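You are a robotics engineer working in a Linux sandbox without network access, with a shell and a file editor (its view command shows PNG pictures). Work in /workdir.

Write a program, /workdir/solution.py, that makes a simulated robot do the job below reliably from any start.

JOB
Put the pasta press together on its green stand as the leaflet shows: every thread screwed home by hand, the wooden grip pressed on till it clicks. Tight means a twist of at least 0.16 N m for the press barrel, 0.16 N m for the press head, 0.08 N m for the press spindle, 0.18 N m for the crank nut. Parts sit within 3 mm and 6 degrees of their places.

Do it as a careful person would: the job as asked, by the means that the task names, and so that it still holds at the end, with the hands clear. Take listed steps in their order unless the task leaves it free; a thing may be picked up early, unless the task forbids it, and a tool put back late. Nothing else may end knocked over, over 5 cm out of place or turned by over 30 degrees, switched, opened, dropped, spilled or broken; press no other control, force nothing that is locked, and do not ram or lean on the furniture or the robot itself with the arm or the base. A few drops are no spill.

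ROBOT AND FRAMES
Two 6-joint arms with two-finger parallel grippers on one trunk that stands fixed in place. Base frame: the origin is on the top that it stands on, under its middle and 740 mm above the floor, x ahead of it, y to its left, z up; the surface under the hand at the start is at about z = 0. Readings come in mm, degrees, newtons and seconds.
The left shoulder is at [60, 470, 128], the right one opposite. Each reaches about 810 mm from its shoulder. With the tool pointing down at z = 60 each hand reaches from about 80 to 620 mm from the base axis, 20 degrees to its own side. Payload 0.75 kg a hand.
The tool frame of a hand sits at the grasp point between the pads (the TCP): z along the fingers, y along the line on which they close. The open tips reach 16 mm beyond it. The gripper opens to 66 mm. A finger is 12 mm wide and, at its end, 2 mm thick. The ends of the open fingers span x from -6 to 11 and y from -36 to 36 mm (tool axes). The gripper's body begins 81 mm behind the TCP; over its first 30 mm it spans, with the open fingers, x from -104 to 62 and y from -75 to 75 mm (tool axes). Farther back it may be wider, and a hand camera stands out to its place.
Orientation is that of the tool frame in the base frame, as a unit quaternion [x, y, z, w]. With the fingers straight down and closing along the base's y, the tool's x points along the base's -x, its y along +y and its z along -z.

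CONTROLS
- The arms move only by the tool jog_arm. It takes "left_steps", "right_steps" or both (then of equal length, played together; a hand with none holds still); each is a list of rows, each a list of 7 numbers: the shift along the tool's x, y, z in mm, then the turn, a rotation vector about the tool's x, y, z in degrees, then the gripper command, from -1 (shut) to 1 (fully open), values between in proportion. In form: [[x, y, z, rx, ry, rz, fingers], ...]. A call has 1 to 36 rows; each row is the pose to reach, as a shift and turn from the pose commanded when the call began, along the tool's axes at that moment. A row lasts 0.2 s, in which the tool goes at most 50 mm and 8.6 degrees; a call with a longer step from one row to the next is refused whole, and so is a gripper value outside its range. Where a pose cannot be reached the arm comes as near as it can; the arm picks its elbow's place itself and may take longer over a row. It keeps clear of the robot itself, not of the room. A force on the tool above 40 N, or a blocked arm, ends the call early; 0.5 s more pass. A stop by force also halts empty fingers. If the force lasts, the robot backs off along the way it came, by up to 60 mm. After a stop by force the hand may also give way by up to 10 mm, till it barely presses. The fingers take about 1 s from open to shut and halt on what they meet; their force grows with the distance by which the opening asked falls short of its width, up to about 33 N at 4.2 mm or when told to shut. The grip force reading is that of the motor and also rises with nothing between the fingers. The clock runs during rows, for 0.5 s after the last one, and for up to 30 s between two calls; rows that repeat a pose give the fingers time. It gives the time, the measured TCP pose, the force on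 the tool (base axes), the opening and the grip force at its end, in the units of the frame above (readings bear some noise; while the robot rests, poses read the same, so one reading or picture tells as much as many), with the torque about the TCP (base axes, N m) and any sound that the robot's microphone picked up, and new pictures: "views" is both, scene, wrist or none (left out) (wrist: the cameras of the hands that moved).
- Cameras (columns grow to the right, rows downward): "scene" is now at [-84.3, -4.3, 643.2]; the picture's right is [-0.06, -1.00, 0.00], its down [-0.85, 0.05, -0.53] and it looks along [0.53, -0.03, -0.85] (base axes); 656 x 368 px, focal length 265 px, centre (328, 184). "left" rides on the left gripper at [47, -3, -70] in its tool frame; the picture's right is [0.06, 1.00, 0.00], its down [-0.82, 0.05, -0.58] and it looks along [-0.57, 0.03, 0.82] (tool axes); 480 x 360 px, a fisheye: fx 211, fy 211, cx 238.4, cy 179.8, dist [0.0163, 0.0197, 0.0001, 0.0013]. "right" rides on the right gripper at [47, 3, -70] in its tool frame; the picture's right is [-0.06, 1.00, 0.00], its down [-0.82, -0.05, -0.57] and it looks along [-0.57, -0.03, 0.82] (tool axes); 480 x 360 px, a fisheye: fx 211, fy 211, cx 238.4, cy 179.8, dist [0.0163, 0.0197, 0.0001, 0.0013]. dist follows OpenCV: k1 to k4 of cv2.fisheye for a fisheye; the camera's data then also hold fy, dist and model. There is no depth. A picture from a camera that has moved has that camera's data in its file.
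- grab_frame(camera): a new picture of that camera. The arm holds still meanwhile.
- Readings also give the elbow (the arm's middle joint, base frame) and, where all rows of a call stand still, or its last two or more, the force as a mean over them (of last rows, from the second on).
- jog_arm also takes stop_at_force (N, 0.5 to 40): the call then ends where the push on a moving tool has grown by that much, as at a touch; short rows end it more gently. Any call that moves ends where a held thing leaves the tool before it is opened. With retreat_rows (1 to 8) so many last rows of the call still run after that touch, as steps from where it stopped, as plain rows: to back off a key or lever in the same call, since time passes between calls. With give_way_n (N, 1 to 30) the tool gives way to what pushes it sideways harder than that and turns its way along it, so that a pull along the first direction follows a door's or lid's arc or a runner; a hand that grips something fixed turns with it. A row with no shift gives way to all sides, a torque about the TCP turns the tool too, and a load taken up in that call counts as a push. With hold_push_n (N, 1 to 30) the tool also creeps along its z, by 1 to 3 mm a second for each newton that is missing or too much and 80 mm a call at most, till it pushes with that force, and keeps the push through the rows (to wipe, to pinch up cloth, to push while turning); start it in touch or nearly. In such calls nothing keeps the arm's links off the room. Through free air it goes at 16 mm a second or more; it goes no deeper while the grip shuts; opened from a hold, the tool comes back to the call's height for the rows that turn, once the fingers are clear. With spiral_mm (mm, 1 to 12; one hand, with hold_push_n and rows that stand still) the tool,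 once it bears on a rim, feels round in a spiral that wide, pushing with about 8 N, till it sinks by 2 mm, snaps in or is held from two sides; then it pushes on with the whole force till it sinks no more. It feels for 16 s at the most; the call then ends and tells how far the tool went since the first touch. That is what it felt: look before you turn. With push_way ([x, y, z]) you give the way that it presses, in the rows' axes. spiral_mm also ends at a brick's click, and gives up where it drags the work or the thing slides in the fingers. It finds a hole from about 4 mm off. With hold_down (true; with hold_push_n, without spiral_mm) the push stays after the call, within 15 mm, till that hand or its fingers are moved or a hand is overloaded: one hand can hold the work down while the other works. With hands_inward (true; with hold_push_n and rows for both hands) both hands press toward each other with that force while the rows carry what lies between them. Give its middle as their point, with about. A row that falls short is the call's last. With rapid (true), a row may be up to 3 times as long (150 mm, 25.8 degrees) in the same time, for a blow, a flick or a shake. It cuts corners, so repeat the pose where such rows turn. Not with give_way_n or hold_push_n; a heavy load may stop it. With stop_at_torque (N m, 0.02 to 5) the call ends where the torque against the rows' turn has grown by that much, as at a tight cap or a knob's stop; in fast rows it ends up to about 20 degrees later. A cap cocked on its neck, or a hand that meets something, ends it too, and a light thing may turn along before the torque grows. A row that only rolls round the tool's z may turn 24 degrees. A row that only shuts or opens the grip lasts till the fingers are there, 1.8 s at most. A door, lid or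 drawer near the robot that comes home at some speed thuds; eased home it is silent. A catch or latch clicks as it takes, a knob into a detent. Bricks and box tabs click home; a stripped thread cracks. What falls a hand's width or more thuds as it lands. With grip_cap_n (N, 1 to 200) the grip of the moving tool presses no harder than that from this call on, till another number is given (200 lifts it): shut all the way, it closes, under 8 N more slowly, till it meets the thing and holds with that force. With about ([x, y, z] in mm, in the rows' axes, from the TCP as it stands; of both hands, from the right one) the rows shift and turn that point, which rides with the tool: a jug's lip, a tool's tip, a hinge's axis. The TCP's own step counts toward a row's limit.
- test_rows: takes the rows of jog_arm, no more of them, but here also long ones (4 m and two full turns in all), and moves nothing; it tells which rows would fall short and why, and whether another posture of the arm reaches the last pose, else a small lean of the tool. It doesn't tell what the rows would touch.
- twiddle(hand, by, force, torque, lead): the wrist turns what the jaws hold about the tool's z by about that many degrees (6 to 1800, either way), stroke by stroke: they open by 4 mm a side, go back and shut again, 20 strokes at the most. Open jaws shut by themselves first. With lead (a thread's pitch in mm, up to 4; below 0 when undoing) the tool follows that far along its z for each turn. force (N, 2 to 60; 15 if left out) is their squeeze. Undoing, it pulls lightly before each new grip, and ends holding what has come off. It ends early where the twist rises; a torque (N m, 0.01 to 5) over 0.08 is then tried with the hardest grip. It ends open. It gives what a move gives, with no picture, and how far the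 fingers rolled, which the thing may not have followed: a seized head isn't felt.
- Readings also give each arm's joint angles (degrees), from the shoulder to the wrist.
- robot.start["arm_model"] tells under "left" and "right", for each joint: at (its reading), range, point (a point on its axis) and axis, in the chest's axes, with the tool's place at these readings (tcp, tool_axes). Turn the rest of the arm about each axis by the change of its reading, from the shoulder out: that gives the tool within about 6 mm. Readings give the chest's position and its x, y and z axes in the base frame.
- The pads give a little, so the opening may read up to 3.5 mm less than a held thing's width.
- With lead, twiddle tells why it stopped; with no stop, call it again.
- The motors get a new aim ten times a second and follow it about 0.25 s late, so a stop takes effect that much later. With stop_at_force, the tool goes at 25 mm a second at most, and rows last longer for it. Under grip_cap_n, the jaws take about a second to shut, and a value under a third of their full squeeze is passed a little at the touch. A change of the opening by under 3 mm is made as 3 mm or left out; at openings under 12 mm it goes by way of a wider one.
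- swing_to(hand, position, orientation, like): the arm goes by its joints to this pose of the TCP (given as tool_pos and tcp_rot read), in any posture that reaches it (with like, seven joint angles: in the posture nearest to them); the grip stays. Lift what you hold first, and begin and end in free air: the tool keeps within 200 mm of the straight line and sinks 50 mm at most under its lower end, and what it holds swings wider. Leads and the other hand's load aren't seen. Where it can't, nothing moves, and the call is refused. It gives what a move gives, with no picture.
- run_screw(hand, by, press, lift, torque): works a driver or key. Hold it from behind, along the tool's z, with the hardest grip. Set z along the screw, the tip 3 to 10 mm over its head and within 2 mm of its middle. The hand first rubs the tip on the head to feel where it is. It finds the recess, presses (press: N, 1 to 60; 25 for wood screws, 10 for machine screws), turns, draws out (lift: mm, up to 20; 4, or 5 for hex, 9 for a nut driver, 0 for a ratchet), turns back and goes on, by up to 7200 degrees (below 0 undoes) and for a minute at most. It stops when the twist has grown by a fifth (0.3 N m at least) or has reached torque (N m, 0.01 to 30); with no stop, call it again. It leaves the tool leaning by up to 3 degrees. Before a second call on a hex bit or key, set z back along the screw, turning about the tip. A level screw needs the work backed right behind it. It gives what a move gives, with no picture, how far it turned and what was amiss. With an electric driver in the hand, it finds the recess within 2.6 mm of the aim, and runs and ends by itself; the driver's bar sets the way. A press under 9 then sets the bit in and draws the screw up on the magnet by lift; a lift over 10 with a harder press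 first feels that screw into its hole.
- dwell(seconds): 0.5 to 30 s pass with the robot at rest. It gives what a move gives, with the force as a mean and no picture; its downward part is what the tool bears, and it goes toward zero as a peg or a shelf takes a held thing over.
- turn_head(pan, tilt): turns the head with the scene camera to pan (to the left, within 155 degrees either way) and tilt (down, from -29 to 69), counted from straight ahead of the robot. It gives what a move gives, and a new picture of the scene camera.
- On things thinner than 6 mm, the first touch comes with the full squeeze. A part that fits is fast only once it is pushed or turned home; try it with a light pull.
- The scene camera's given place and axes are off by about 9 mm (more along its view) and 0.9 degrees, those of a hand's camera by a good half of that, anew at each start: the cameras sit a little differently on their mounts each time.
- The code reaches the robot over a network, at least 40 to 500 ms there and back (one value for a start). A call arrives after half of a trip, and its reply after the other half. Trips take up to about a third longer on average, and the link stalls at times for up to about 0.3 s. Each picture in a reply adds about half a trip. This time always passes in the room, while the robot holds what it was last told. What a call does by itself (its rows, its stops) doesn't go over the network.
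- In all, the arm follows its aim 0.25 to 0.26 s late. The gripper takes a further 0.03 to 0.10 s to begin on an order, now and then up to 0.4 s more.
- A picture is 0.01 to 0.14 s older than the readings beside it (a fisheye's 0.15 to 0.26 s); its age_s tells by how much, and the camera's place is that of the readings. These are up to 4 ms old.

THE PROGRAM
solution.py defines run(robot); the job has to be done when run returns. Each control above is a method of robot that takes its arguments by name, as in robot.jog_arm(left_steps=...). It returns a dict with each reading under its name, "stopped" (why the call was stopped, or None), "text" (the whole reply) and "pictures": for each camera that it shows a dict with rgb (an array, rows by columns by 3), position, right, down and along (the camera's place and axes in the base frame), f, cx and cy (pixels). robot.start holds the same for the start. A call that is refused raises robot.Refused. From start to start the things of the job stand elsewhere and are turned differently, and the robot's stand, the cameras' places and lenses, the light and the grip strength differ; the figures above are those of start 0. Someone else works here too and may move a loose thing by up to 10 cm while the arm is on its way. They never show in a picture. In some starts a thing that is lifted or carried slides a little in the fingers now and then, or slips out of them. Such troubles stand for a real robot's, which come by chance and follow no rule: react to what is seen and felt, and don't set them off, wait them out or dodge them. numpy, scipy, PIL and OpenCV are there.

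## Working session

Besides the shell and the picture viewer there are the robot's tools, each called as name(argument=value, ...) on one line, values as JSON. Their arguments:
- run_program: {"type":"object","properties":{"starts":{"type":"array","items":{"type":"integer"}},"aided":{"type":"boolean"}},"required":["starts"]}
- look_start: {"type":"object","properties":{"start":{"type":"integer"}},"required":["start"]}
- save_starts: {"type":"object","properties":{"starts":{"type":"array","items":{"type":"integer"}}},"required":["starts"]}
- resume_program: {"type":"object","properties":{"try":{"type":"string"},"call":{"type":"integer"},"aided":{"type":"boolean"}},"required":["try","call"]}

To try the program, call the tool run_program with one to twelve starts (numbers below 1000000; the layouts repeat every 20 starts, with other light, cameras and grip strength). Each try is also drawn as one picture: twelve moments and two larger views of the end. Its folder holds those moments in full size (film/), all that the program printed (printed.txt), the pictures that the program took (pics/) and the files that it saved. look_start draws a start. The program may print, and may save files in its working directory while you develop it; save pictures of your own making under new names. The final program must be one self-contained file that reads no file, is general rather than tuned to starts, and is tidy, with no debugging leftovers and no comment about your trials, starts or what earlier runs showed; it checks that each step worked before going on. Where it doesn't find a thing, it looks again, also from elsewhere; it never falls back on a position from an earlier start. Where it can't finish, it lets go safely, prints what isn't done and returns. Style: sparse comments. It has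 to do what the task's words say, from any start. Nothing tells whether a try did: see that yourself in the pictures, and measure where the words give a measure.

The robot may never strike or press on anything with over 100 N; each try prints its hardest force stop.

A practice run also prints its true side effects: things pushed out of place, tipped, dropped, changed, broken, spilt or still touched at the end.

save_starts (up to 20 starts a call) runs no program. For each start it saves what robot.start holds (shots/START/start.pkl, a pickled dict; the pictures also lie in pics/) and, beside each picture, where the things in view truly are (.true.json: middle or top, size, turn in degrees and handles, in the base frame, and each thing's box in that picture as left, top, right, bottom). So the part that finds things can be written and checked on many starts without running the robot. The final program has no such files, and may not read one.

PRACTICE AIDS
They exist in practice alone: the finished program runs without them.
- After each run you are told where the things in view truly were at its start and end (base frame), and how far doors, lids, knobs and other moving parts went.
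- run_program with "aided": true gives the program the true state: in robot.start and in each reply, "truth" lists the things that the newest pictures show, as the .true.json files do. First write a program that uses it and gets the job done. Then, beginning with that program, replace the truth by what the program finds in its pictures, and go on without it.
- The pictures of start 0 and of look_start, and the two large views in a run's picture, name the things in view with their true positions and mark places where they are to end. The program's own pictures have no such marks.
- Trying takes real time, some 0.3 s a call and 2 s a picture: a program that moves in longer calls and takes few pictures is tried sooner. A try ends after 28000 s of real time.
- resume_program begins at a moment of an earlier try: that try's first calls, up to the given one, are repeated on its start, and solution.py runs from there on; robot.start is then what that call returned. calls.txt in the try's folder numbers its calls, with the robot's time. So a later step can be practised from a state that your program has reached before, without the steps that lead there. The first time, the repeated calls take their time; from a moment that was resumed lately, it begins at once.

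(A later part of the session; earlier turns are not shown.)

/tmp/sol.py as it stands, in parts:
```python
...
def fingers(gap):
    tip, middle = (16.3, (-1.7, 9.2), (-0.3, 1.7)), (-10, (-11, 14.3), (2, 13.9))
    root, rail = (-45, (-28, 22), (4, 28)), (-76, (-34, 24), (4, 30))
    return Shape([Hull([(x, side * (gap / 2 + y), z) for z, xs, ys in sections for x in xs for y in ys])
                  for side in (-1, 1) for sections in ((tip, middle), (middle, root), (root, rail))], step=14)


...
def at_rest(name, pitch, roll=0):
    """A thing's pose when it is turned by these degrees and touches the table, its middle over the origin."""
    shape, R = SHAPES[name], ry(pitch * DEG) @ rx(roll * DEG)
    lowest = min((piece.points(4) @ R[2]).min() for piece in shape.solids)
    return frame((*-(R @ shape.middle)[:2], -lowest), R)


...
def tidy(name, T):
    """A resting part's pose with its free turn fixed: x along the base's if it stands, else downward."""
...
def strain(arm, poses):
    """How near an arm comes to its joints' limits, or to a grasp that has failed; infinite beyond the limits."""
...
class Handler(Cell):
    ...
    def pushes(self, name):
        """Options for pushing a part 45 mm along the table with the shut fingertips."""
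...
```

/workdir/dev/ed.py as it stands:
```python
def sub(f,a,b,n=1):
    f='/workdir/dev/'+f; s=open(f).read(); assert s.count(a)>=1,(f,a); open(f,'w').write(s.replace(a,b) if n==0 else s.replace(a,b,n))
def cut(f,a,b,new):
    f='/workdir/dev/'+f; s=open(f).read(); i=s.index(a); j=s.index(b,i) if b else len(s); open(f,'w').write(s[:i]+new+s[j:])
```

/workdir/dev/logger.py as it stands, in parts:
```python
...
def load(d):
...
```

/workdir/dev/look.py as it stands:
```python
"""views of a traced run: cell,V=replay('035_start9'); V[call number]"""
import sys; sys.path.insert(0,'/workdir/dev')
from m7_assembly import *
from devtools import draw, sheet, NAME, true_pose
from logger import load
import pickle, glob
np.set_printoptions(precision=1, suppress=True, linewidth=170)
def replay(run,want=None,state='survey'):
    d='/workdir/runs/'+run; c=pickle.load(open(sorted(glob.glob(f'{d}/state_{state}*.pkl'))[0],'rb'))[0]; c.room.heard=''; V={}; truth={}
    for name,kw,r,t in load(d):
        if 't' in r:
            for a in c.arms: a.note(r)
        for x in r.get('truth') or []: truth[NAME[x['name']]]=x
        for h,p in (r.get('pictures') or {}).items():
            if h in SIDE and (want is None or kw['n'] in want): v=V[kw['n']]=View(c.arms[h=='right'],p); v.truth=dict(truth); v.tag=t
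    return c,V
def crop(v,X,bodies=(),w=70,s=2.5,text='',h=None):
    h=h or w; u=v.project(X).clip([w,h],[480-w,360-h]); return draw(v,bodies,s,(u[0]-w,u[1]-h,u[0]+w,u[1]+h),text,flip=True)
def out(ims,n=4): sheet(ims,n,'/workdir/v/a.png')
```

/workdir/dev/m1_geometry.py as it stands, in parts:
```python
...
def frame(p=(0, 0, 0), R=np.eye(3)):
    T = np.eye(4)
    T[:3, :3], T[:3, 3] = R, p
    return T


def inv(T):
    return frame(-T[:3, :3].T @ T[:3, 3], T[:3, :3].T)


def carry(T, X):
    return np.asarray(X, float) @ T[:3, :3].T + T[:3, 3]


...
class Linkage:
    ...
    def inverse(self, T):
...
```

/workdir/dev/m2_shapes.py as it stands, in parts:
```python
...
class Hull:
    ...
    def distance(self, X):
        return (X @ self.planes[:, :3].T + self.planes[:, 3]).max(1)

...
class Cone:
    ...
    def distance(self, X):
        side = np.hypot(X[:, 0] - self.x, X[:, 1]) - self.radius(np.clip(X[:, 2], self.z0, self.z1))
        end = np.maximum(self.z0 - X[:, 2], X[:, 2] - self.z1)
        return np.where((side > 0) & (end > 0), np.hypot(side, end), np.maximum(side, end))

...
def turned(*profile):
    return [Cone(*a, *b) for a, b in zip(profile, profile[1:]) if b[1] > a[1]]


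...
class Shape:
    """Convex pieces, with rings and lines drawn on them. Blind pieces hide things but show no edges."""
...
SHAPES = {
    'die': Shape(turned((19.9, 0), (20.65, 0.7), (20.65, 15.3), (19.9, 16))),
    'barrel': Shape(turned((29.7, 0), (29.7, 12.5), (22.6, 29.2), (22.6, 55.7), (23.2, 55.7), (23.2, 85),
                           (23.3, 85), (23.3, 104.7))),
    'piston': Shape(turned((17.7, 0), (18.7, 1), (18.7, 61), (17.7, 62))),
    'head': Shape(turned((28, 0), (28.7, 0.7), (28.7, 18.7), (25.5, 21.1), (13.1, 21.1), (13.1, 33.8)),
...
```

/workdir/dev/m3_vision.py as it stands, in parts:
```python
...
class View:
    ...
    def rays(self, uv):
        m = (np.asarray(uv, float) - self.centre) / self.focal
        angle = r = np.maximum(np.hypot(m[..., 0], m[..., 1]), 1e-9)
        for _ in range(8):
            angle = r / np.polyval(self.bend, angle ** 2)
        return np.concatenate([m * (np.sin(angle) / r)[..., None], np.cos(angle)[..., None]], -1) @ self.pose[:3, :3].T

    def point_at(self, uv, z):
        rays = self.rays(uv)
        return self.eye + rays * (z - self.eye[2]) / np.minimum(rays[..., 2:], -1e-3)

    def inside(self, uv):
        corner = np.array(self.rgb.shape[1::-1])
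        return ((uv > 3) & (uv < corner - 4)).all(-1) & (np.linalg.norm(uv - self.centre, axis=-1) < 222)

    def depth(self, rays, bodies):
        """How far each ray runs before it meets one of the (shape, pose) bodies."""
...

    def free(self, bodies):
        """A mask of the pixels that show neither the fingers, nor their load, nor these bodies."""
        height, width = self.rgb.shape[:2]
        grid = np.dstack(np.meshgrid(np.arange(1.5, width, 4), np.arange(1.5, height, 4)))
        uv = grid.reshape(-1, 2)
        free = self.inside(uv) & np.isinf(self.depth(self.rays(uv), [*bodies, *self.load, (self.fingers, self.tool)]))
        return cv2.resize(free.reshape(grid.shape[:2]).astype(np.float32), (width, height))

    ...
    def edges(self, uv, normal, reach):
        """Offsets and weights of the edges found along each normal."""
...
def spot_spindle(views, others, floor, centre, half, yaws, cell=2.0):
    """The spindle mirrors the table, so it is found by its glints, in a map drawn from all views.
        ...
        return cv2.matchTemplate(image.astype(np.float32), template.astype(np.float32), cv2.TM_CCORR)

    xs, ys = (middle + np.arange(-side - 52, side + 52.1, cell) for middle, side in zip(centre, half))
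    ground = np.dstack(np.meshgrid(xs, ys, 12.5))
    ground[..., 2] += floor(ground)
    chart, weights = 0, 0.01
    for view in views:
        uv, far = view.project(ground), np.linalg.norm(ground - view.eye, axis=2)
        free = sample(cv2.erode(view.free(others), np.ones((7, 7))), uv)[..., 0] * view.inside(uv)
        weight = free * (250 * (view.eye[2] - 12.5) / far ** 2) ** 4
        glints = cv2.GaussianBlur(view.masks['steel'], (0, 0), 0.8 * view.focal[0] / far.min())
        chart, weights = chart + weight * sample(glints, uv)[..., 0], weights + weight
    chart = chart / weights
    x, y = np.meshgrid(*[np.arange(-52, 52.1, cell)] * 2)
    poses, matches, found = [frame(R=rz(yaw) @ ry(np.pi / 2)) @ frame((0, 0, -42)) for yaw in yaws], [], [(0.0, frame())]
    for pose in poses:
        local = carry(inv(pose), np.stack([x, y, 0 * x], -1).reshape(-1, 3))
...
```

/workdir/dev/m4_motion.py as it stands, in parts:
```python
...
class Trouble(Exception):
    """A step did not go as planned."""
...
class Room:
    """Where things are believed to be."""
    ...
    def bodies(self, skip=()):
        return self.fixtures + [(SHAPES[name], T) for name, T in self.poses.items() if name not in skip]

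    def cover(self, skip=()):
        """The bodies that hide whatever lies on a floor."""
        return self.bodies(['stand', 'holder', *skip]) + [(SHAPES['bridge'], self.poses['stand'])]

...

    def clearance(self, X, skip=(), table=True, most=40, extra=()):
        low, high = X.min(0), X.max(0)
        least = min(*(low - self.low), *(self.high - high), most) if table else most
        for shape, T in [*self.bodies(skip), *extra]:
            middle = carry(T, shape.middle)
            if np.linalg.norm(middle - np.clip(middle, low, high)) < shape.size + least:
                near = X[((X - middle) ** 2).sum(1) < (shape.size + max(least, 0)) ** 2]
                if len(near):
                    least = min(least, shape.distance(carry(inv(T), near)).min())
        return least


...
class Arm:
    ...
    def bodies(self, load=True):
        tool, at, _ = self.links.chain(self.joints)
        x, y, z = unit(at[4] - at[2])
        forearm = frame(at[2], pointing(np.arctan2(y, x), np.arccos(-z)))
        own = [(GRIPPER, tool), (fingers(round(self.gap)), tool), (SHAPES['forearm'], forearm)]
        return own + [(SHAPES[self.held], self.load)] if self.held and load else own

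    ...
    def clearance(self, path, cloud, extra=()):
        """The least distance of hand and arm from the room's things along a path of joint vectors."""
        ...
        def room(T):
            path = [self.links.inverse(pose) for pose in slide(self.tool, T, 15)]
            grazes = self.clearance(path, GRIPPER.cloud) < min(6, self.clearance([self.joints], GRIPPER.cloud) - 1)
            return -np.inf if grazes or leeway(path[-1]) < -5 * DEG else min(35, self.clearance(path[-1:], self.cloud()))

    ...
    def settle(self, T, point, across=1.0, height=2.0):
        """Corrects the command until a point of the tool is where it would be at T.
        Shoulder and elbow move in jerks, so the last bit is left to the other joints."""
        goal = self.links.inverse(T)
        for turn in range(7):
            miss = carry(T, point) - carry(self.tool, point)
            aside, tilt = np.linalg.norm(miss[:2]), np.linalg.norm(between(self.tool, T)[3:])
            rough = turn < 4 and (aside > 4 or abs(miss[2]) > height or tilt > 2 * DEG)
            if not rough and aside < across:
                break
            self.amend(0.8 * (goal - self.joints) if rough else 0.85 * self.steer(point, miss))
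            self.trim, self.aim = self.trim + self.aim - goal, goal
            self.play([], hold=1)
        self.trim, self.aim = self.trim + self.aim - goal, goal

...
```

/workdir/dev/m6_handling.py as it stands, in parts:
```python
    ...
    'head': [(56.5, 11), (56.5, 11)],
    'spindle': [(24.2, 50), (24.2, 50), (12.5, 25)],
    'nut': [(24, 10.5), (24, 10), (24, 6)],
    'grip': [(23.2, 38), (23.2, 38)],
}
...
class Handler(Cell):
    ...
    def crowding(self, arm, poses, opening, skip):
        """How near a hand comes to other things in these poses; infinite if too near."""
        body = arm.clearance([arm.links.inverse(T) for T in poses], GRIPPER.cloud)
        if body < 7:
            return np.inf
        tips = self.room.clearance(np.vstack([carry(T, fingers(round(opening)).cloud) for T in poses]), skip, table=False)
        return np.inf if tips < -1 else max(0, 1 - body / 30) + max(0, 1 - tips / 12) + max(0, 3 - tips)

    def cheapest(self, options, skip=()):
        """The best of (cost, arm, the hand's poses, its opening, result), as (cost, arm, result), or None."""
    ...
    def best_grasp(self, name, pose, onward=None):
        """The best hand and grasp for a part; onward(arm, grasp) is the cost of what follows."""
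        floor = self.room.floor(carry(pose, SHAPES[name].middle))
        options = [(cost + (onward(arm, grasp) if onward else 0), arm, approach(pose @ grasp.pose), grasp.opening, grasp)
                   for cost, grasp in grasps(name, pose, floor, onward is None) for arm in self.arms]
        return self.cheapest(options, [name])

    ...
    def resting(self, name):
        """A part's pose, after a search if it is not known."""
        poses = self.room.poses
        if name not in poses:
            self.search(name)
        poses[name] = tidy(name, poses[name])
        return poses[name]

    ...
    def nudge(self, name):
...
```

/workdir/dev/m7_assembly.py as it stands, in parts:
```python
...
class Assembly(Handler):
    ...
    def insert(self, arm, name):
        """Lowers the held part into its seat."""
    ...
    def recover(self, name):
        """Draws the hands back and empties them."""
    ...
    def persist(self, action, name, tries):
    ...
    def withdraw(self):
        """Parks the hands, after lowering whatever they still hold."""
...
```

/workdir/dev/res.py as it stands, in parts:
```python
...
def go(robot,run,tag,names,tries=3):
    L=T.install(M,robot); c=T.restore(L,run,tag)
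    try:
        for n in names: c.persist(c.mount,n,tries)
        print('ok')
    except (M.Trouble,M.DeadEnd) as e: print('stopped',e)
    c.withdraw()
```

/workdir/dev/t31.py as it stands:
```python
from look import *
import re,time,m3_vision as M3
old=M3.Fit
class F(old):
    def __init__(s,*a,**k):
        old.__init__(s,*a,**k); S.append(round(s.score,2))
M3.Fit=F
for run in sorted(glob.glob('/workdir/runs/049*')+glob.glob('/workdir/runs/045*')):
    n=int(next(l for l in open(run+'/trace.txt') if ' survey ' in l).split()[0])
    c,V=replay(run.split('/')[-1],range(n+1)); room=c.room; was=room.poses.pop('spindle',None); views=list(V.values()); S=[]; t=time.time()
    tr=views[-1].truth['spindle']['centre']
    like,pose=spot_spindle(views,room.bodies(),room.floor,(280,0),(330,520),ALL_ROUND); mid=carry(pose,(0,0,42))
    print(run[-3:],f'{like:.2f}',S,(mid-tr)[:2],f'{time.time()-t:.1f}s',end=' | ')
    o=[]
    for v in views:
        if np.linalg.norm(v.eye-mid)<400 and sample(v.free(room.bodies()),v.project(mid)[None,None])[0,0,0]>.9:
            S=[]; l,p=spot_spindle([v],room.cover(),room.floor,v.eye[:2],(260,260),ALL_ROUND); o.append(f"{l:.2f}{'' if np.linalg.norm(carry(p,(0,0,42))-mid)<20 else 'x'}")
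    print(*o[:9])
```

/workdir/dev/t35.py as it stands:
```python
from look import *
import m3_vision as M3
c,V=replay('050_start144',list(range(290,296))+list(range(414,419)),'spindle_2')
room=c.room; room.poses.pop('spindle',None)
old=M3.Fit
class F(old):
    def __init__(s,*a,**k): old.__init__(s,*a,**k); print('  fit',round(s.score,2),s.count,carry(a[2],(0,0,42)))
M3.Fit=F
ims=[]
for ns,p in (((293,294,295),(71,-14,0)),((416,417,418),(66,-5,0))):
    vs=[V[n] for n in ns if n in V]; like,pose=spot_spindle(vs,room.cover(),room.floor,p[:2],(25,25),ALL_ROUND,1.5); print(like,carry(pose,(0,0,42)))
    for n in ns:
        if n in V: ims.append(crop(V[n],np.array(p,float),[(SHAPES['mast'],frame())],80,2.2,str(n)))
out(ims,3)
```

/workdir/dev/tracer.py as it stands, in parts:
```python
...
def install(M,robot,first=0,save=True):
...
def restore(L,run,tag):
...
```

View /workdir/v/a.png

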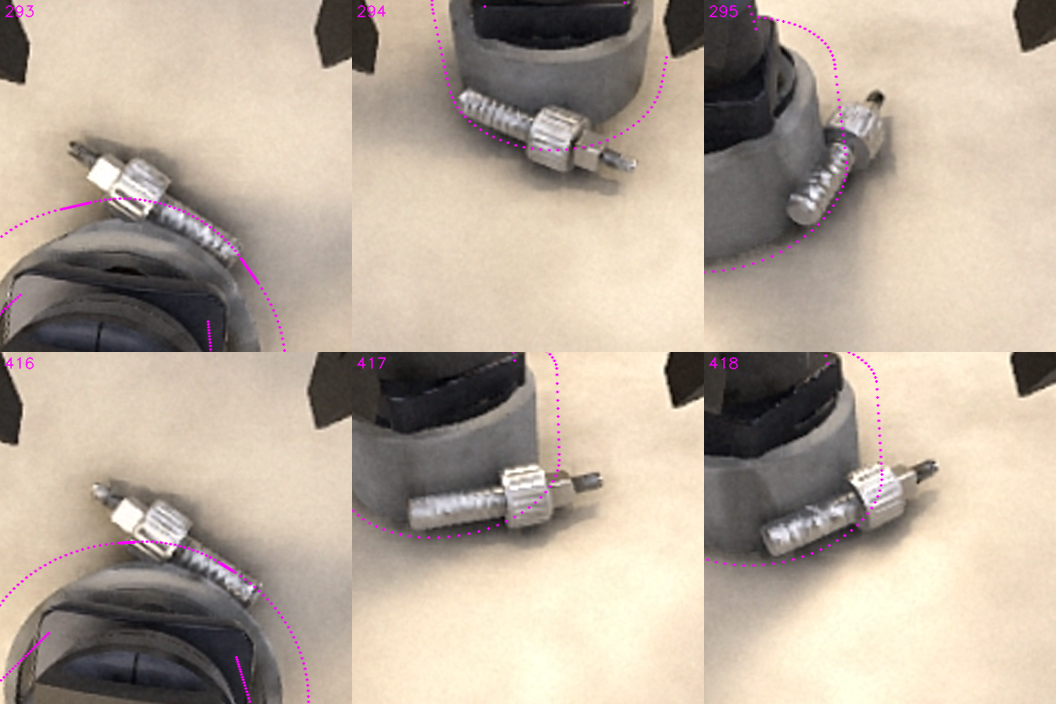

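```bash
cd /workdir && sed -n 85,199p dev/m2_shapes.py; cat > dev/t36.py <<'E'
import sys,glob; sys.path.insert(0,'/workdir/dev')
from logger import load
import numpy as np
out=[]
for run in sorted(sum((glob.glob(f'/workdir/runs/{a}*') for a in sys.argv[1:]),[])):
    for name,kw,r,t in load(run):
        h=[k for k in kw if k.endswith('_steps')]
        if h and len(kw[h[0]])==1 and 't' in r:
            f=r[h[0][:-6]+'_contact_force']; out.append((f[2],run[-3:],kw['n'],t,kw[h[0]][0][6],r[h[0][:-6]+'_tool_pos'][2]))
out.sort(reverse=True); print(len(out)); print(*out[:40],sep='\n')
E
python3 dev/t36.py 049
```

```text
    def distance(self, X):
        side = np.hypot(X[:, 0] - self.x, X[:, 1]) - self.radius(np.clip(X[:, 2], self.z0, self.z1))
        end = np.maximum(self.z0 - X[:, 2], X[:, 2] - self.z1)
        return np.where((side > 0) & (end > 0), np.hypot(side, end), np.maximum(side, end))

    def points(self, step):
        heights = np.linspace(self.z0, self.z1, int((self.z1 - self.z0) / step) + 2)
        return np.vstack([circle(self.x, 0, self.radius(z), z, step)[0] for z in heights])


def turned(*profile):
    return [Cone(*a, *b) for a, b in zip(profile, profile[1:]) if b[1] > a[1]]


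def box(x0, x1, y0, y1, z0, z1):
    return Hull([(x, y, z) for x in (x0, x1) for y in (y0, y1) for z in (z0, z1)])


class Shape:
    """Convex pieces, with rings and lines drawn on them. Blind pieces hide things but show no edges."""

    def __init__(self, pieces, rings=(), lines=(), blind=(), step=18, middle=None):
        self.pieces, self.rings, self.lines = list(pieces), rings, lines
        self.solids = self.pieces + list(blind)
        self.cloud = np.unique(np.vstack([piece.points(step) for piece in self.solids]).round(1), axis=0)
        self.middle = np.array(middle, float) if middle else (self.cloud.min(0) + self.cloud.max(0)) / 2
        self.size = np.linalg.norm(self.cloud - self.middle, axis=1).max() + 1

    def enter(self, eye, rays):
        return np.min([piece.enter(eye, rays) for piece in self.solids], axis=0)

    def distance(self, X):
        return np.min([piece.distance(X) for piece in self.solids], axis=0)

    def outline(self, eye, step):
        """Visible edge points, their directions, their outward normals, and which lie on the silhouette."""
        rims = [s for piece in self.pieces for s in piece.outline(eye, step)]
        marks = [circle(*ring, step) for ring in self.rings]
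        marks += [stretch(np.array(a, float), np.array(b, float), np.ones(3), step) for a, b in self.lines]
        X, along, out = (np.concatenate(a) for a in zip(*rims, *marks))
        drawn = np.arange(len(X)) >= sum(len(s[0]) for s in rims)
        normal = unit(np.cross(X - eye, along))
        normal *= np.where((normal * out).sum(1) < 0, -1, 1)[:, None]
        far = np.linalg.norm(X - eye, axis=1)
        behind = self.enter(eye, unit(X + np.where(drawn[:, None], 0, 0.4) * normal - eye))
        keep = behind > far + np.where(drawn, -1, 8)
        return X[keep], along[keep], normal[keep], np.isinf(behind[keep])


def fingertips(gap):
    """The fingers' edges near their tips, as the hand's own camera sees them."""
    trace = np.array([(13.8, 13.4, -10), (8.8, 1.2, 15.9), (8.8, 0, 15.9), (-1.25, 0, 15.9), (-10.3, 2.5, -10)])
    sides = [(trace + [0, gap / 2, 0]) * [1, side, 1] for side in (-1, 1)]
    return Shape([], lines=[(t[i], t[i + 1]) for t in sides for i in (0, 2, 3)], blind=[box(-1, 1, -1, 1, -1, 1)])


@lru_cache(None)
def fingers(gap):
    tip, middle = (16.3, (-1.7, 9.2), (-0.3, 1.7)), (-10, (-11, 14.3), (2, 13.9))
    root, rail = (-45, (-28, 22), (4, 28)), (-76, (-34, 24), (4, 30))
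    return Shape([Hull([(x, side * (gap / 2 + y), z) for z, xs, ys in sections for x in xs for y in ys])
                  for side in (-1, 1) for sections in ((tip, middle), (middle, root), (root, rail))], step=14)


GRIPPER = Shape([box(-34, 34, -77, 77, -105, -75), box(-37, 28, -36, 36, -215, -105),
                 box(-117, -34, -32, 32, -130, -95), box(34, 64, -12, 12, -92, -66)], step=24)


def corners(half, z):
    return [(half, half, z), (-half, half, z), (-half, -half, z), (half, -half, z)]


def loop(points):
    return list(zip(points, points[1:] + points[:1]))


CRANK_THROW = 76.3
SQUARE = Shape([], blind=[box(-5.25, 5.25, -5.25, 5.25, 59, 70), Cone(3.9, 70, 3.9, 84.3)],
               lines=loop(corners(5.25, 59)) + loop(corners(5.25, 70)) + list(zip(corners(5.25, 59), corners(5.25, 70))))
SHAPES = {
    'die': Shape(turned((19.9, 0), (20.65, 0.7), (20.65, 15.3), (19.9, 16))),
    'barrel': Shape(turned((29.7, 0), (29.7, 12.5), (22.6, 29.2), (22.6, 55.7), (23.2, 55.7), (23.2, 85),
                           (23.3, 85), (23.3, 104.7))),
    'piston': Shape(turned((17.7, 0), (18.7, 1), (18.7, 61), (17.7, 62))),
    'head': Shape(turned((28, 0), (28.7, 0.7), (28.7, 18.7), (25.5, 21.1), (13.1, 21.1), (13.1, 33.8)),
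                  rings=[(0, 0, 7.9, 33.8)]),
    'spindle': Shape(turned((5.6, 0), (6.6, 1.5), (6.6, 40.4), (12.5, 40.4), (12.5, 57.8), (11.6, 58.7))
                     + turned((3.8, 70.3), (3.8, 83.8), (3.2, 84.6)), blind=turned((7.2, 58.7), (7.2, 70.3))),
    'crank': Shape([Cone(14.9, 0, 14.9, 12), Cone(3.8, 9, 3.8, 34, x=CRANK_THROW),
                    Hull([(x, y * side, z) for x, y in ((0, 8.9), (85.5, 8.9), (88, 6.4)) for side in (-1, 1) for z in (0, 9)])],
                   lines=loop(corners(6.1, 12)), middle=(34, 0, 6)),
    'nut': Shape(turned((11.7, 0), (12.7, 1), (12.7, 13), (11.7, 14)), rings=[(0, 0, 3.6, 14)]),
    'grip': Shape(turned((8.3, 0), (9.6, 15), (12.2, 34.4), (11.8, 45.5), (8.2, 52))),
    'holder': Shape(turned((30.6, 0), (31.6, 1), (31.6, 31), (30.6, 32)), rings=[(0, 0, 7.4, 32)]),
    'stand': Shape([box(-59.05, 59.05, -86.9, 86.9, 0, 10.2), Cone(25.4, 82.4, 25.4, 94), Cone(40, 68.2, 40, 82.4),
                    box(-18.6, 18.6, 53.5, 68.8, 10.2, 81), box(-18.6, 18.6, -68.8, -53.5, 10.2, 81)],
                   rings=[(x, y, 7, 12.4) for x in (-46.15, 46.15) for y in (-74.15, 74.15)],
                   blind=[box(-15, 15, -60, 60, 68.2, 82.4)]),
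    'leaflet': Shape([Hull([(x + dx, y, z) for x, z in ((0, 0), (135, 265)) for dx in (0, 3) for y in (-210, 210)])]),
    'mast': Shape([Cone(58, 0, 58, 50), Hull([(x + dx, y, z) for x, z in ((0, 0), (-70, 640))
                                              for dx in (-30, 30) for y in (-30, 30)])]),
    'column': Shape(turned((31, 0), (31, 200), (16, 200), (16, 260))),
    'forearm': Shape(turned((38, 0), (38, FOREARM)), step=60),
    'foot': Shape(turned((110, 0), (110, 25), (70, 25), (70, 60), (85, 90), (85, 220))),
}
SHAPES['bridge'] = Shape(SHAPES['stand'].solids[1:])


@lru_cache(None)
def at_rest(name, pitch, roll=0):
    """A thing's pose when it is turned by these degrees and touches the table, its middle over the origin."""
    shape, R = SHAPES[name], ry(pitch * DEG) @ rx(roll * DEG)
    lowest = min((piece.points(4) @ R[2]).min() for piece in shape.solids)
    return frame((*-(R @ shape.middle)[:2], -lowest), R)
3151
(15.3, '123', 268, 'spindle', 0.2787878787878788, 12.7)
(13.7, '123', 269, 'spindle', -1.0, 13.0)
(13.0, '125', 369, 'crank', 0.07575757575757569, 17.0)
(12.0, '125', 367, 'crank', 0.07575757575757569, 17.0)
(12.0, '123', 267, 'spindle', 0.2787878787878788, 12.7)
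(10.1, '125', 368, 'crank', 0.07575757575757569, 17.0)
(9.8, '132', 241, 'spindle', -1.0, 18.4)
(9.7, '126', 399, 'crank', -1.0, 25.2)
(9.1, '125', 181, 'head', -1.0, 20.2)
(9.0, '126', 397, 'crank', 0.07575757575757569, 25.4)
(9.0, '125', 370, 'crank', -1.0, 17.0)
(8.6, '122', 553, 'grip', -1.0, 12.9)
(8.5, '122', 504, 'nut', -1.0, 266.9)
(8.4, '123', 265, 'spindle', 0.2787878787878788, 12.7)
(8.4, '122', 552, 'grip', 0.24848484848484853, 13.0)
(8.3, '127', 117, 'barrel', -1.0, 175.4)
(8.1, '123', 266, 'spindle', 0.2787878787878788, 12.8)
(8.0, '133', 87, 'barrel', -1.0, 177.7)
(7.9, '128', 148, 'barrel', -1.0, 172.4)
(7.8, '133', 28, 'die', -1.0, 23.1)
(7.8, '123', 183, 'head', -1.0, 20.8)
(7.8, '122', 217, 'head', -1.0, 207.4)
(7.7, '129', 286, 'spindle', -1.0, 16.7)
(7.7, '122', 366, 'crank', -1.0, 20.6)
(7.6, '123', 356, 'spindle', -1.0, 234.1)
(7.5, '127', 177, 'head', -1.0, 23.1)
(7.0, '126', 398, 'crank', 0.07575757575757569, 25.3)
(7.0, '124', 344, 'crank', -1.0, 18.2)
(6.9, '122', 100, 'barrel', -1.0, 182.6)
(6.8, '125', 452, 'nut', -1.0, 278.6)
(6.8, '125', 366, 'crank', 0.07575757575757569, 17.0)
(6.8, '123', 142, 'barrel', -1.0, 173.0)
(6.7, '122', 265, 'spindle', -1.0, 17.9)
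(6.6, '130', 358, 'crank', -1.0, 18.4)
(6.5, '130', 105, 'barrel', -1.0, 177.2)
(6.4, '133', 190, 'head', -1.0, 207.8)
(6.4, '132', 228, 'head', -1.0, 197.9)
(6.3, '133', 194, 'head', -1.0, 206.8)
(6.2, '122', 354, 'spindle', -1.0, 230.1)
(6.1, '131', 363, 'crank', -1.0, 23.2)
```

```bash
cd /workdir && python3 - <<'E'
import sys; sys.path.insert(0,'dev')
from ed import *
f='m2_shapes.py'
sub(f,'''    """Convex pieces, with rings and lines drawn on them. Blind pieces hide things but show no edges."""

    def __init__(self, pieces, rings=(), lines=(), blind=(), step=18, middle=None):
        self.pieces, self.rings, self.lines = list(pieces), rings, lines
''','''    """Convex pieces, with rings and lines drawn on them. Blind pieces hide things but show no edges.
    The hands stay off a shape by its margin."""

    def __init__(self, pieces, rings=(), lines=(), blind=(), step=18, middle=None, margin=0):
        self.pieces, self.rings, self.lines, self.margin = list(pieces), rings, lines, margin
''')
sub(f,'''.max() + 1

    def enter''','''.max() + 1 + margin

    def enter''')
sub(f,'''    'mast': Shape([Cone(58, 0, 58, 50), Hull([(x + dx, y, z) for x, z in ((0, 0), (-70, 640))
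                                              for dx in (-30, 30) for y in (-30, 30)])]),
''','''    'mast': Shape([Cone(45, 0, 45, 42), Hull([(x + dx, y, z) for x, z in ((0, 0), (-70, 640))
                                              for dx in (-20, 20) for y in (-20, 20)])], margin=11),
''')
sub(f,'''Shape(turned((110, 0), (110, 25), (70, 25), (70, 60), (85, 90), (85, 220))),''','''Shape(turned((100, 0), (100, 15), (60, 15), (60, 60), (75, 90), (75, 210)), margin=10),''')
f='m4_motion.py'
sub(f,'''least = min(least, shape.distance(carry(inv(T), near)).min())''','''least = min(least, shape.distance(carry(inv(T), near)).min() - shape.margin)''')
sub(f,'''            if not rough and aside < across:
                break
''','''            if self.stopped or self.force[2] > 15 and miss[2] < -5:
                raise Trouble(f'the {self.hand} hand has come down on something')
            if not rough and aside < across or self.force[2] > 15:
                break
''')
f='m3_vision.py'
sub(f,'''    def free(self, bodies):
        """A mask of the pixels that show neither the fingers, nor their load, nor these bodies."""
''','''    def free(self, bodies, above=-1e6):
        """A mask of the pixels that show neither the fingers, nor their load, nor these bodies above a height."""
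''')
sub(f,'''        free = self.inside(uv) & np.isinf(self.depth(self.rays(uv), [*bodies, *self.load, (self.fingers, self.tool)]))
''','''        depth = self.depth(self.rays(uv), [*bodies, *self.load, (self.fingers, self.tool)])
        free = self.inside(uv) & (depth > np.linalg.norm(self.point_at(uv, above) - self.eye, axis=1))
''')
sub(f,'''cv2.erode(view.free(others), np.ones((7, 7)))''','''cv2.erode(view.free(others, 22), np.ones((7, 7)))''')
E
cd dev && sed -i 's/^room=c.room; /room=c.room; room.fixtures=Room().fixtures; /' t35.py && python3 t35.py; sed -i "s/room=c.room; was/room=c.room; room.fixtures=Room().fixtures; was/; s/S.append(round(s.score,2))/S.append(float(round(s.score,2)))/" t31.py; python3 t31.py
```

```text
  fit 0.75 260 [59.5 -4.5 12.5]
0.8739150663985833 [59.5 -4.5 12.5]
  fit 0.81 250 [57.5 -4.5 12.5]
0.8534659200817278 [57.5 -4.5 12.5]
109 0.85 [0.8] [2. 0.] 1.8s | 0.68 0.81 0.75 0.60 0.72 0.62 0.76 0.61 0.58
113 0.88 [0.65] [12. -3.] 1.9s | 0.77 0.80 0.77 0.59x 0.87 0.78 0.74 0.53x 0.75
114 0.87 [0.82] [-2. -2.] 1.8s | 0.87 0.73 0.61x 0.56x 0.65 0.81 0.66x 0.76 0.70
115 0.86 [0.72] [3. 2.] 1.9s | 0.82 0.80 0.68 0.50x 0.82 0.82 0.80 0.85
116 0.87 [0.65] [1. 1.] 1.8s | 0.78 0.83 0.84 0.86 0.42x 0.42x 0.52x
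117 0.84 [0.66] [ 9. -5.] 1.9s | 0.85
118 0.85 [0.68] [-3.  1.] 2.0s | 0.83 0.78 0.49x
119 0.86 [0.57] [-4. -4.] 1.7s | 0.78 0.77 0.77 0.76 0.83 0.71 0.76 0.73 0.74
122 0.90 [0.65] [5. 0.] 1.9s | 0.88 0.88 0.87 0.70 0.49x 0.79 0.84
123 0.87 [0.71] [ 3. -3.] 1.8s | 0.72 0.83 0.76 0.75 0.83 0.78 0.62x 0.78 0.59x
124 0.84 [0.67] [-4.  3.] 1.8s | 0.71 0.64x 0.63x 0.49x 0.56x 0.73 0.60 0.74 0.79
125 0.80 [0.8] [ 4. -5.] 1.7s | 
126 0.90 [0.6] [ 4. -3.] 1.6s | 0.75 0.83 0.81 0.49 0.44x 0.75
127 0.88 [0.59] [ 2. -4.] 1.8s | 0.80 0.75 0.77 0.74 0.77 0.66 0.72 0.63 0.42x
128 0.83 [0.66] [ 4. -4.] 1.6s | 0.78
129 0.82 [0.68] [2. 0.] 1.7s | 0.79 0.79 0.70 0.49x 0.60x 0.75x 0.74 0.61x 0.65x
130 0.91 [0.6] [ 2. -6.] 1.9s | 0.84 0.77 0.79 0.74 0.78 0.80 0.38x 0.78 0.86
131 0.89 [0.72] [-2. -1.] 1.7s | 0.87 0.86 0.85 0.64x 0.70 0.48x 0.79
132 0.88 [0.73] [ 2. -4.] 1.8s | 0.84 0.87 0.73 0.52x 0.80 0.84 0.83 0.80
133 0.87 [0.68] [14. -3.] 1.7s | 0.82 0.79 0.82 0.56x 0.87 0.81 0.84 0.71x 0.75
```

```bash
cd /workdir && cat dev/res.py; ls runs/050_start144 | grep state; cat > solution.py <<'E'
import sys; sys.path.insert(0, '/workdir/dev')
import res
def run(robot): res.go(robot,'050_start144','spindle_280',['spindle'],7)
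E
```

```text
import sys; sys.path.insert(0, '/workdir/dev')
import m7_assembly as M, tracer as T
def go(robot,run,tag,names,tries=3):
    L=T.install(M,robot); c=T.restore(L,run,tag)
    try:
        for n in names: c.persist(c.mount,n,tries)
        print('ok')
    except (M.Trouble,M.DeadEnd) as e: print('stopped',e)
    c.withdraw()
state_barrel_54.pkl
state_barrel_screw_78.pkl
state_die_23.pkl
state_die_26.pkl
state_head_179.pkl
state_head_screw_206.pkl
state_piston_125.pkl
state_piston_136.pkl
state_spindle_264.pkl
state_spindle_280.pkl
state_survey.pkl
```

resume_program(try="050_start144", call=280, aided=true)

```text
start 144: the program ran to its end; ended at 1080 s after 72 calls; force stops 0; side effects: none; picture: runs/051_start144/film.png
truly, at the start (base frame, mm): spaghetti die middle [281.0, -65.0, 8.0], turned 70.0 degrees; blue piston middle [148.0, 136.0, 31.0], turned -120.0 degrees; press crank middle [346.0, -197.0, 17.0], turned -12.0 degrees; press barrel middle [315.0, 345.0, 27.0], turned 86.0 degrees; press head middle [117.0, 55.0, 17.0], turned 171.0 degrees; press spindle middle [196.0, 215.0, 13.0], turned -17.0 degrees; crank nut middle [418.0, 196.0, 7.0], turned 63.0 degrees; wooden crank grip middle [376.0, -99.0, 12.0], turned 51.0 degrees; spindle holder middle [370.0, -20.0, 16.0], turned -90.0 degrees; pasta press leaflet middle [578.0, 143.0, 133.0], turned -89.0 degrees
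truly, at the end (base frame, mm): press crank middle [346.0, -197.0, 17.0], turned -12.0 degrees; press barrel middle [300.0, 130.0, 136.0], turned -105.0 degrees; press head middle [300.0, 130.0, 194.0], turned -133.0 degrees; press spindle middle [58.0, -4.0, 12.0], turned 151.0 degrees; crank nut middle [418.0, 196.0, 7.0], turned 63.0 degrees; wooden crank grip middle [376.0, -99.0, 12.0], turned 51.0 degrees; pasta press leaflet middle [578.0, 143.0, 133.0], turned -89.0 degrees
[282 inspect: the spindle is not on the press] [294 found spindle t90] [294 nudge: no hand can take the spindle where it lies] [302 found spindle t90] [302 nudge: no hand can take the spindle where it lies] [311 found spindle t90] [311 nudge: no hand can take the spindle where it lies] [320 found spindle t90] [320 nudge: no hand can take the spindle where it lies] [329 found spindle t90] [329 nudge: no hand can take the spindle where it lies] [338 found spindle t90] [338 nudge: no hand can take the spindle where it lies] [347 found spindle t90] [347 nudge: no hand can take the spindle where it lies] stopped no hand can take the spindle where it lies
```

```bash
cd /workdir && cat > dev/t37.py <<'E'
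from look import *
import collections
c=pickle.load(open('/workdir/runs/050_start144/state_spindle_280.pkl','rb'))[0]; room=c.room; room.fixtures=Room().fixtures
def at(x,y,yaw): return frame((x,y,12.5),rz(yaw*DEG)@ry(np.pi/2))@frame((0,0,-42))
_,V=replay('050_start144',(416,417,418),'spindle_2')
like,pose=spot_spindle(list(V.values()),room.cover(),room.floor,(60,-5),(25,25),ALL_ROUND,1.5); room.poses['spindle']=tidy('spindle',pose); print(pose[:3,2],pose[:3,3])
print('gap',room.clearance(carry(pose,SHAPES['spindle'].cloud),['spindle'],table=False))
O=list(c.pushes('spindle')); print(len(O)); S=collections.Counter()
for cost,arm,path,_,_ in O:
    way=round(np.degrees(np.arctan2(*(path[2]-path[1])[1::-1,3])))
    if strain(arm,path)==np.inf: S[way,'strain']+=1; continue
    body=arm.clearance([arm.links.inverse(T) for T in path],GRIPPER.cloud)
    tips=[room.clearance(carry(T,fingers(0).cloud),['spindle'],table=False) for T in path]
    S[way,'body' if body<7 else 'tips' if min(tips)<-1 else 'ok']+=1
print(sorted(S.items()))
E
cd dev && python3 t37.py
```

```text
[0.5 0.9 0. ] [ 36.5 -40.9  12.5]
gap -10.177015784708843
464
[((-100, 'body'), 37), ((-100, 'strain'), 7), ((-80, 'body'), 47), ((-80, 'strain'), 9), ((-80, 'tips'), 4), ((-60, 'body'), 58), ((-60, 'strain'), 12), ((-40, 'body'), 69), ((-40, 'strain'), 15), ((-20, 'body'), 75), ((-20, 'strain'), 19), ((0, 'body'), 28), ((0, 'strain'), 8), ((20, 'body'), 34), ((20, 'strain'), 4), ((40, 'body'), 20), ((40, 'strain'), 2), ((60, 'body'), 16)]
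```

```bash
cd /workdir && cat > dev/t38.py <<'E'
"""share of parts lying against an obstacle that can be grasped (g), pushed (p) or neither (-)"""
from look import *
import m6_handling as H
c=pickle.load(open('/workdir/runs/050_start144/state_spindle_280.pkl','rb'))[0]; room=c.room; room.fixtures=Room().fixtures
for n in ('crank','nut','grip'): room.poses.pop(n,None)
for n in ('die','barrel','piston','head'): room.poses['_'+n]=room.poses.pop(n); SHAPES['_'+n]=SHAPES[n]
rng=np.random.default_rng(1)
def against(name,way,target,shapeT):
    shape,T=shapeT; d=way
    for k in range(20):
        rest=at_rest(name,*LOOSE[name][1][0 if name in('barrel','spindle','grip','crank') else rng.integers(2)])
        yaw=np.arctan2(d[1],d[0])+np.pi/2+rng.normal(0,.2)+np.pi*rng.integers(2)
        for r in np.arange(200,0,-1.):
            P=frame((*(target+r*d)[:2],0),rz(yaw))@rest
            if shape.distance(carry(inv(T)@P,SHAPES[name].cloud)).min()<0.5: return tidy(name,P)
for name in sys.argv[1:]:
    print(name,end=': ')
    for what in ('mast','foot','leaflet','stand','holder'):
        o=''
        for k in range(8):
            if what=='mast': a=np.linspace(-100,100,8)[k]*DEG; st=room.fixtures[0]; tg=np.zeros(3)
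            if what=='foot': a=np.linspace(-110,10,8)[k]*DEG; st=room.fixtures[1]; tg=st[1][:3,3]
            if what=='leaflet': a=np.pi; st=(SHAPES[what],room.poses[what]); tg=carry(st[1],(0,np.linspace(-190,190,8)[k],0))
            if what in('stand','holder'): a=k*45*DEG+.2; st=(SHAPES[what],room.poses[what]); tg=st[1][:3,3]*[1,1,0]
            P=against(name,rz(a)[:,0],tg,st)
            if room.clearance(carry(P,SHAPES[name].middle)[None],table=False)<-5: o+='.'; continue
            room.poses[name]=P
            o+='g' if c.best_grasp(name,P) else 'p' if c.cheapest(c.pushes(name),[name]) else '-'
            del room.poses[name]
        print(what,o,end='  ',flush=True)
    print()
E
cd dev && (time python3 t38.py spindle piston nut die > /tmp/a.txt) 2>&1 | grep real & cd /workdir/dev && python3 t38.py grip head barrel crank; wait; cat /tmp/a.txt
```

```text
grip: mast ---ppp--  foot --------  leaflet gggggggg  stand gggggggg  holder pppppppp  
head: mast -gpppgpp  foot gggggggg  leaflet gggggggg  stand gggggggg  holder pggggggg  
barrel: mast gggggggg  foot gggggggg  leaflet gggggggg  stand gggggggg  holder gggggggg  
crank: mast -p---p--  foot --------  leaflet gppppppg  stand ggggpg-g  holder gppp-p-p  
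real	5m56.304s
spindle: mast ---p----  foot --------  leaflet gggggggg  stand gggggggg  holder gggggggg  
piston: mast -gpppgp-  foot gggggggg  leaflet gggggggg  stand gggggggg  holder pgggpggg  
nut: mast ---pp---  foot --------  leaflet gggggggg  stand gggggggg  holder gpggpgpp  
die: mast -pgpgggg  foot gggggggg  leaflet gggggggg  stand gggggggg  holder pggggggg  
```

```bash
cd /workdir && python3 - <<'E'
import sys; sys.path.insert(0,'dev')
from ed import *
f='m4_motion.py'
sub(f,'''    def clearance(self, X, skip=(), table=True, most=40, extra=()):
''','''    def clearance(self, X, skip=(), table=True, most=40, extra=(), margins=True):
''')
sub(f,'''near)).min() - shape.margin)''','''near)).min() - margins * shape.margin)''')
f='m6_handling.py'
sub(f,'''        tips = self.room.clearance(np.vstack([carry(T, fingers(round(opening)).cloud) for T in poses]), skip, table=False)
''','''        cloud = np.vstack([carry(T, fingers(round(opening)).cloud) for T in poses])
        tips = self.room.clearance(cloud, skip, table=False, margins=False)
''')
sub(f,"""(24.2, 50), (12.5, 25)],""","""(24.2, 50), (12.5, 25), (10.5, 67)],""")
E
cd dev; (python3 t38.py spindle nut die > /tmp/a.txt) & cd /workdir/dev && python3 t38.py grip piston crank; wait; cat /tmp/a.txt
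```

```text
grip: mast ---ppp--  foot --------  leaflet gggggggg  stand gggggggg  holder pppppppp  
piston: mast -gpgpggg  foot gggggggg  leaflet gggggggg  stand gggggggg  holder pgggpggg  
crank: mast ---pp-p-  foot -g---g--  leaflet gppppppg  stand gppgpggg  holder p-pp--pp  
spindle: mast gggggggg  foot gggggggg  leaflet gggggggg  stand gggggggg  holder gggggggg  
nut: mast -gpppgp-  foot ggg-gg--  leaflet gggggggg  stand gggggggg  holder pggpppgg  
die: mast gggppgp-  foot gggggggg  leaflet gggggggg  stand gggggggg  holder gggggggg  
```

```bash
cd /workdir && python3 - <<'E'
import sys; sys.path.insert(0,'dev')
from ed import *
sub('m6_handling.py',"""'grip': [(23.2, 38), (23.2, 38)],""","""'grip': [(23.2, 38), (23.2, 38), (18, 9)],""")
E
cat > solution.py <<'E'
import sys; sys.path.insert(0, '/workdir/dev')
import m7_assembly as M, tracer as T
def run(robot):
    L=T.install(M,robot); c=T.restore(L,'050_start144','spindle_280')
    c.persist(c.mount,'spindle',7)
    for n in ('nut','grip','crank','nut','grip','crank'):
        try:
            c.resting(n); c.nudge(n); c.recover(n); c.resting(n)
        except M.Trouble as e: c.recover(n)
    c.withdraw()
E
```

```text
(no output)
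```

resume_program(try="050_start144", call=280, aided=true)

```text
start 144: the program crashed; ended at 1055 s after 84 calls; force stops 0; side effects: none; picture: runs/052_start144/film.png
truly, at the start (base frame, mm): spaghetti die middle [281.0, -65.0, 8.0], turned 70.0 degrees; blue piston middle [148.0, 136.0, 31.0], turned -120.0 degrees; press crank middle [346.0, -197.0, 17.0], turned -12.0 degrees; press barrel middle [315.0, 345.0, 27.0], turned 86.0 degrees; press head middle [117.0, 55.0, 17.0], turned 171.0 degrees; press spindle middle [196.0, 215.0, 13.0], turned -17.0 degrees; crank nut middle [418.0, 196.0, 7.0], turned 63.0 degrees; wooden crank grip middle [376.0, -99.0, 12.0], turned 51.0 degrees; spindle holder middle [370.0, -20.0, 16.0], turned -90.0 degrees; pasta press leaflet middle [578.0, 143.0, 133.0], turned -89.0 degrees
truly, at the end (base frame, mm): press crank middle [346.0, -197.0, 17.0], turned -12.0 degrees; press barrel middle [300.0, 130.0, 136.0], turned -105.0 degrees; press head middle [300.0, 130.0, 194.0], turned -133.0 degrees; press spindle middle [58.0, -4.0, 12.0], turned 151.0 degrees; wooden crank grip middle [376.0, -99.0, 12.0], turned 51.0 degrees; spindle holder middle [370.0, -20.0, 16.0], turned -90.0 degrees; pasta press leaflet middle [578.0, 143.0, 133.0], turned -89.0 degrees
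[282 inspect: the spindle is not on the press] [291 found spindle t90] [292 refit: the spindle is not where it was] [307 found spindle t90] [309 refit: the spindle is not where it was] [326 found spindle t90] [328 refit: the spindle is not where it was] [331 refit: the spindle is not where it was] [346 found spindle t90] [347 refit: the spindle is not where it was] [356 found spindle t90] [358 refit: the spindle is not where it was] [361 refit: the spindle is not where it was] Traceback (most recent call last):
  File "<frozen runpy>", line 203, in _run_module_as_main
  File "<frozen runpy>", line 88, in _run_code
  File "solution.py", line 5, in run
    c.persist(c.mount,'spindle',7)
    ~~~~~~~~~^^^^^^^^^^^^^^^^^^^^^
  File "/workdir/dev/m7_assembly.py", line 399, in persist
    return action(name)
  File "/workdir/dev/tracer.py", line 19, in new
    try: r=old(self,*a,**k)
           ~~~^^^^^^^^^^^^^
  File "/workdir/dev/m7_assembly.py", line 358, in mount
    self.place(name)
    ~~~~~~~~~~^^^^^^
  File "/workdir/dev/m7_assembly.py", line 204, in place
    arm = self.fetch(name, self.seating_cost(name))
  File "/workdir/dev/m6_handling.py", line 323, in fetch
    self.shift(name, onward)
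    ~~~~~~~~~~^^^^^^^^^^^^^^
  File "/workdir/dev/m6_handling.py", line 311, in shift
    self.pick(plan[1], name, plan[2])
    ~~~~~~~~~^^^^^^^^^^^^^^^^^^^^^^^^
  File "/workdir/dev/tracer.py", line 19, in new
    try: r=old(self,*a,**k)
           ~~~^^^^^^^^^^^^^
  File "/workdir/dev/m6_handling.py", line 189, in pick
    self.refit(arm, name, 2)
    ~~~~~~~~~~^^^^^^^^^^^^^^
  File "/workdir/dev/tracer.py", line 19, in new
    try: r=old(self,*a,**k)
           ~~~^^^^^^^^^^^^^
  File "/workdir/dev/m6_handling.py", line 161, in refit
    raise Trouble(f'the {name} is not where it was')
m4_motion.Trouble: the spindle is not where it was
```

```bash
cd /workdir && grep -E "confirm|pick|found" runs/052_start144/trace.txt | cut -c1-130; cat > dev/t39.py <<'E'
from look import *
import m3_vision as M3
ns=(292,308,309,327,328,331,347,358)
c,V=replay('052_start144',ns,'spindle_2')
room=c.room; room.poses.pop('spindle',None)
old=M3.Fit
class F(old):
    def __init__(s,*a,**k): old.__init__(s,*a,**k); S.append(s)
M3.Fit=F
ims=[]
for n in ns:
    S=[]; like,pose=spot_spindle([V[n]],room.cover(),room.floor,(58,-4),(10,10),np.arange(50,72,3)*DEG,1.); print(n,like,[round(s.score,2) for s in S],carry(pose,(0,0,42)))
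    ims.append(crop(V[n],np.array((58,-4,12.)),[(SHAPES['mast'],frame())],90,1.7,str(n)))
out(ims,4)
E
cd dev; python3 t39.py
```

```text
291 780s found spindle [490.1  31.1  12.5] true [58.0, -4.0, 12.0] y151 t90
291 780s pick spindle right [490.1  31.1  12.5] tilt 90.0 q [ 56.1  56.3  43.5 -27.2  65.1 -25.6]
292 785s   confirm spindle 0.55 [ -1.  -10.3   0. ]
307 840s found spindle [490.6  31.   12.5] true [58.0, -4.0, 12.0] y151 t90
307 840s pick spindle right [490.6  31.   12.5] tilt 90.0 q [ 55.8  55.2  45.5 -27.4  64.1 154.6]
308 846s   confirm spindle 0.67 [ -2.  -10.3   0. ]
309 849s   confirm spindle 0.51 [ 5.4 -2.4  0. ]
326 912s found spindle [489.5  70.5  12.5] true [58.0, -4.0, 12.0] y151 t90
326 912s pick spindle right [489.5  70.5  12.5] tilt 90.0 q [ 53.5  46.7  62.2 -23.7  46.7 153.5]
328 923s   confirm spindle 0.54 [3.4 3.6 0. ]
330 926s pick spindle right [490.   16.   12.5] tilt 90.0 q [ 55.9  56.1  44.1 -22.1  55.6 -28.1]
331 934s   confirm spindle 0.53 [-0.6  2.4  0. ]
346 988s found spindle [489.7  31.5  12.5] true [58.0, -4.0, 12.0] y151 t90
346 988s pick spindle right [489.7  31.5  12.5] tilt 90.0 q [ 33.   44.   76.9  62.3  46.5 -97.4]
347 994s   confirm spindle 0.0 [-489.7  -31.5  -12.5]
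356 1025s found spindle [490.4  69.6  12.5] true [58.0, -4.0, 12.0] y151 t90
356 1025s pick spindle right [490.4  69.6  12.5] tilt 90.0 q [ 53.6  47.6  60.7 -23.5  47.3 -26.7]
358 1036s   confirm spindle 0.5 [2.4 8.6 0. ]
360 1039s pick spindle right [490.   28.   12.5] tilt 90.0 q [ 50.6  39.9  75.2 -24.9  40.  153.6]
361 1047s   confirm spindle 0.5 [2.4 1.6 0. ]
292 0.0 [] [ 0.  0. 42.]
308 0.0 [] [ 0.  0. 42.]
309 0.0 [] [ 0.  0. 42.]Traceback (most recent call last):
  File "/workdir/dev/t39.py", line 12, in <module>
    S=[]; like,pose=spot_spindle([V[n]],room.cover(),room.floor,(58,-4),(10,10),np.arange(50,72,3)*DEG,1.); print(n,like,[round(s.score,2) for s in S],carry(pose,(0,0,42)))
                                  ~^^^
KeyError: 327
```

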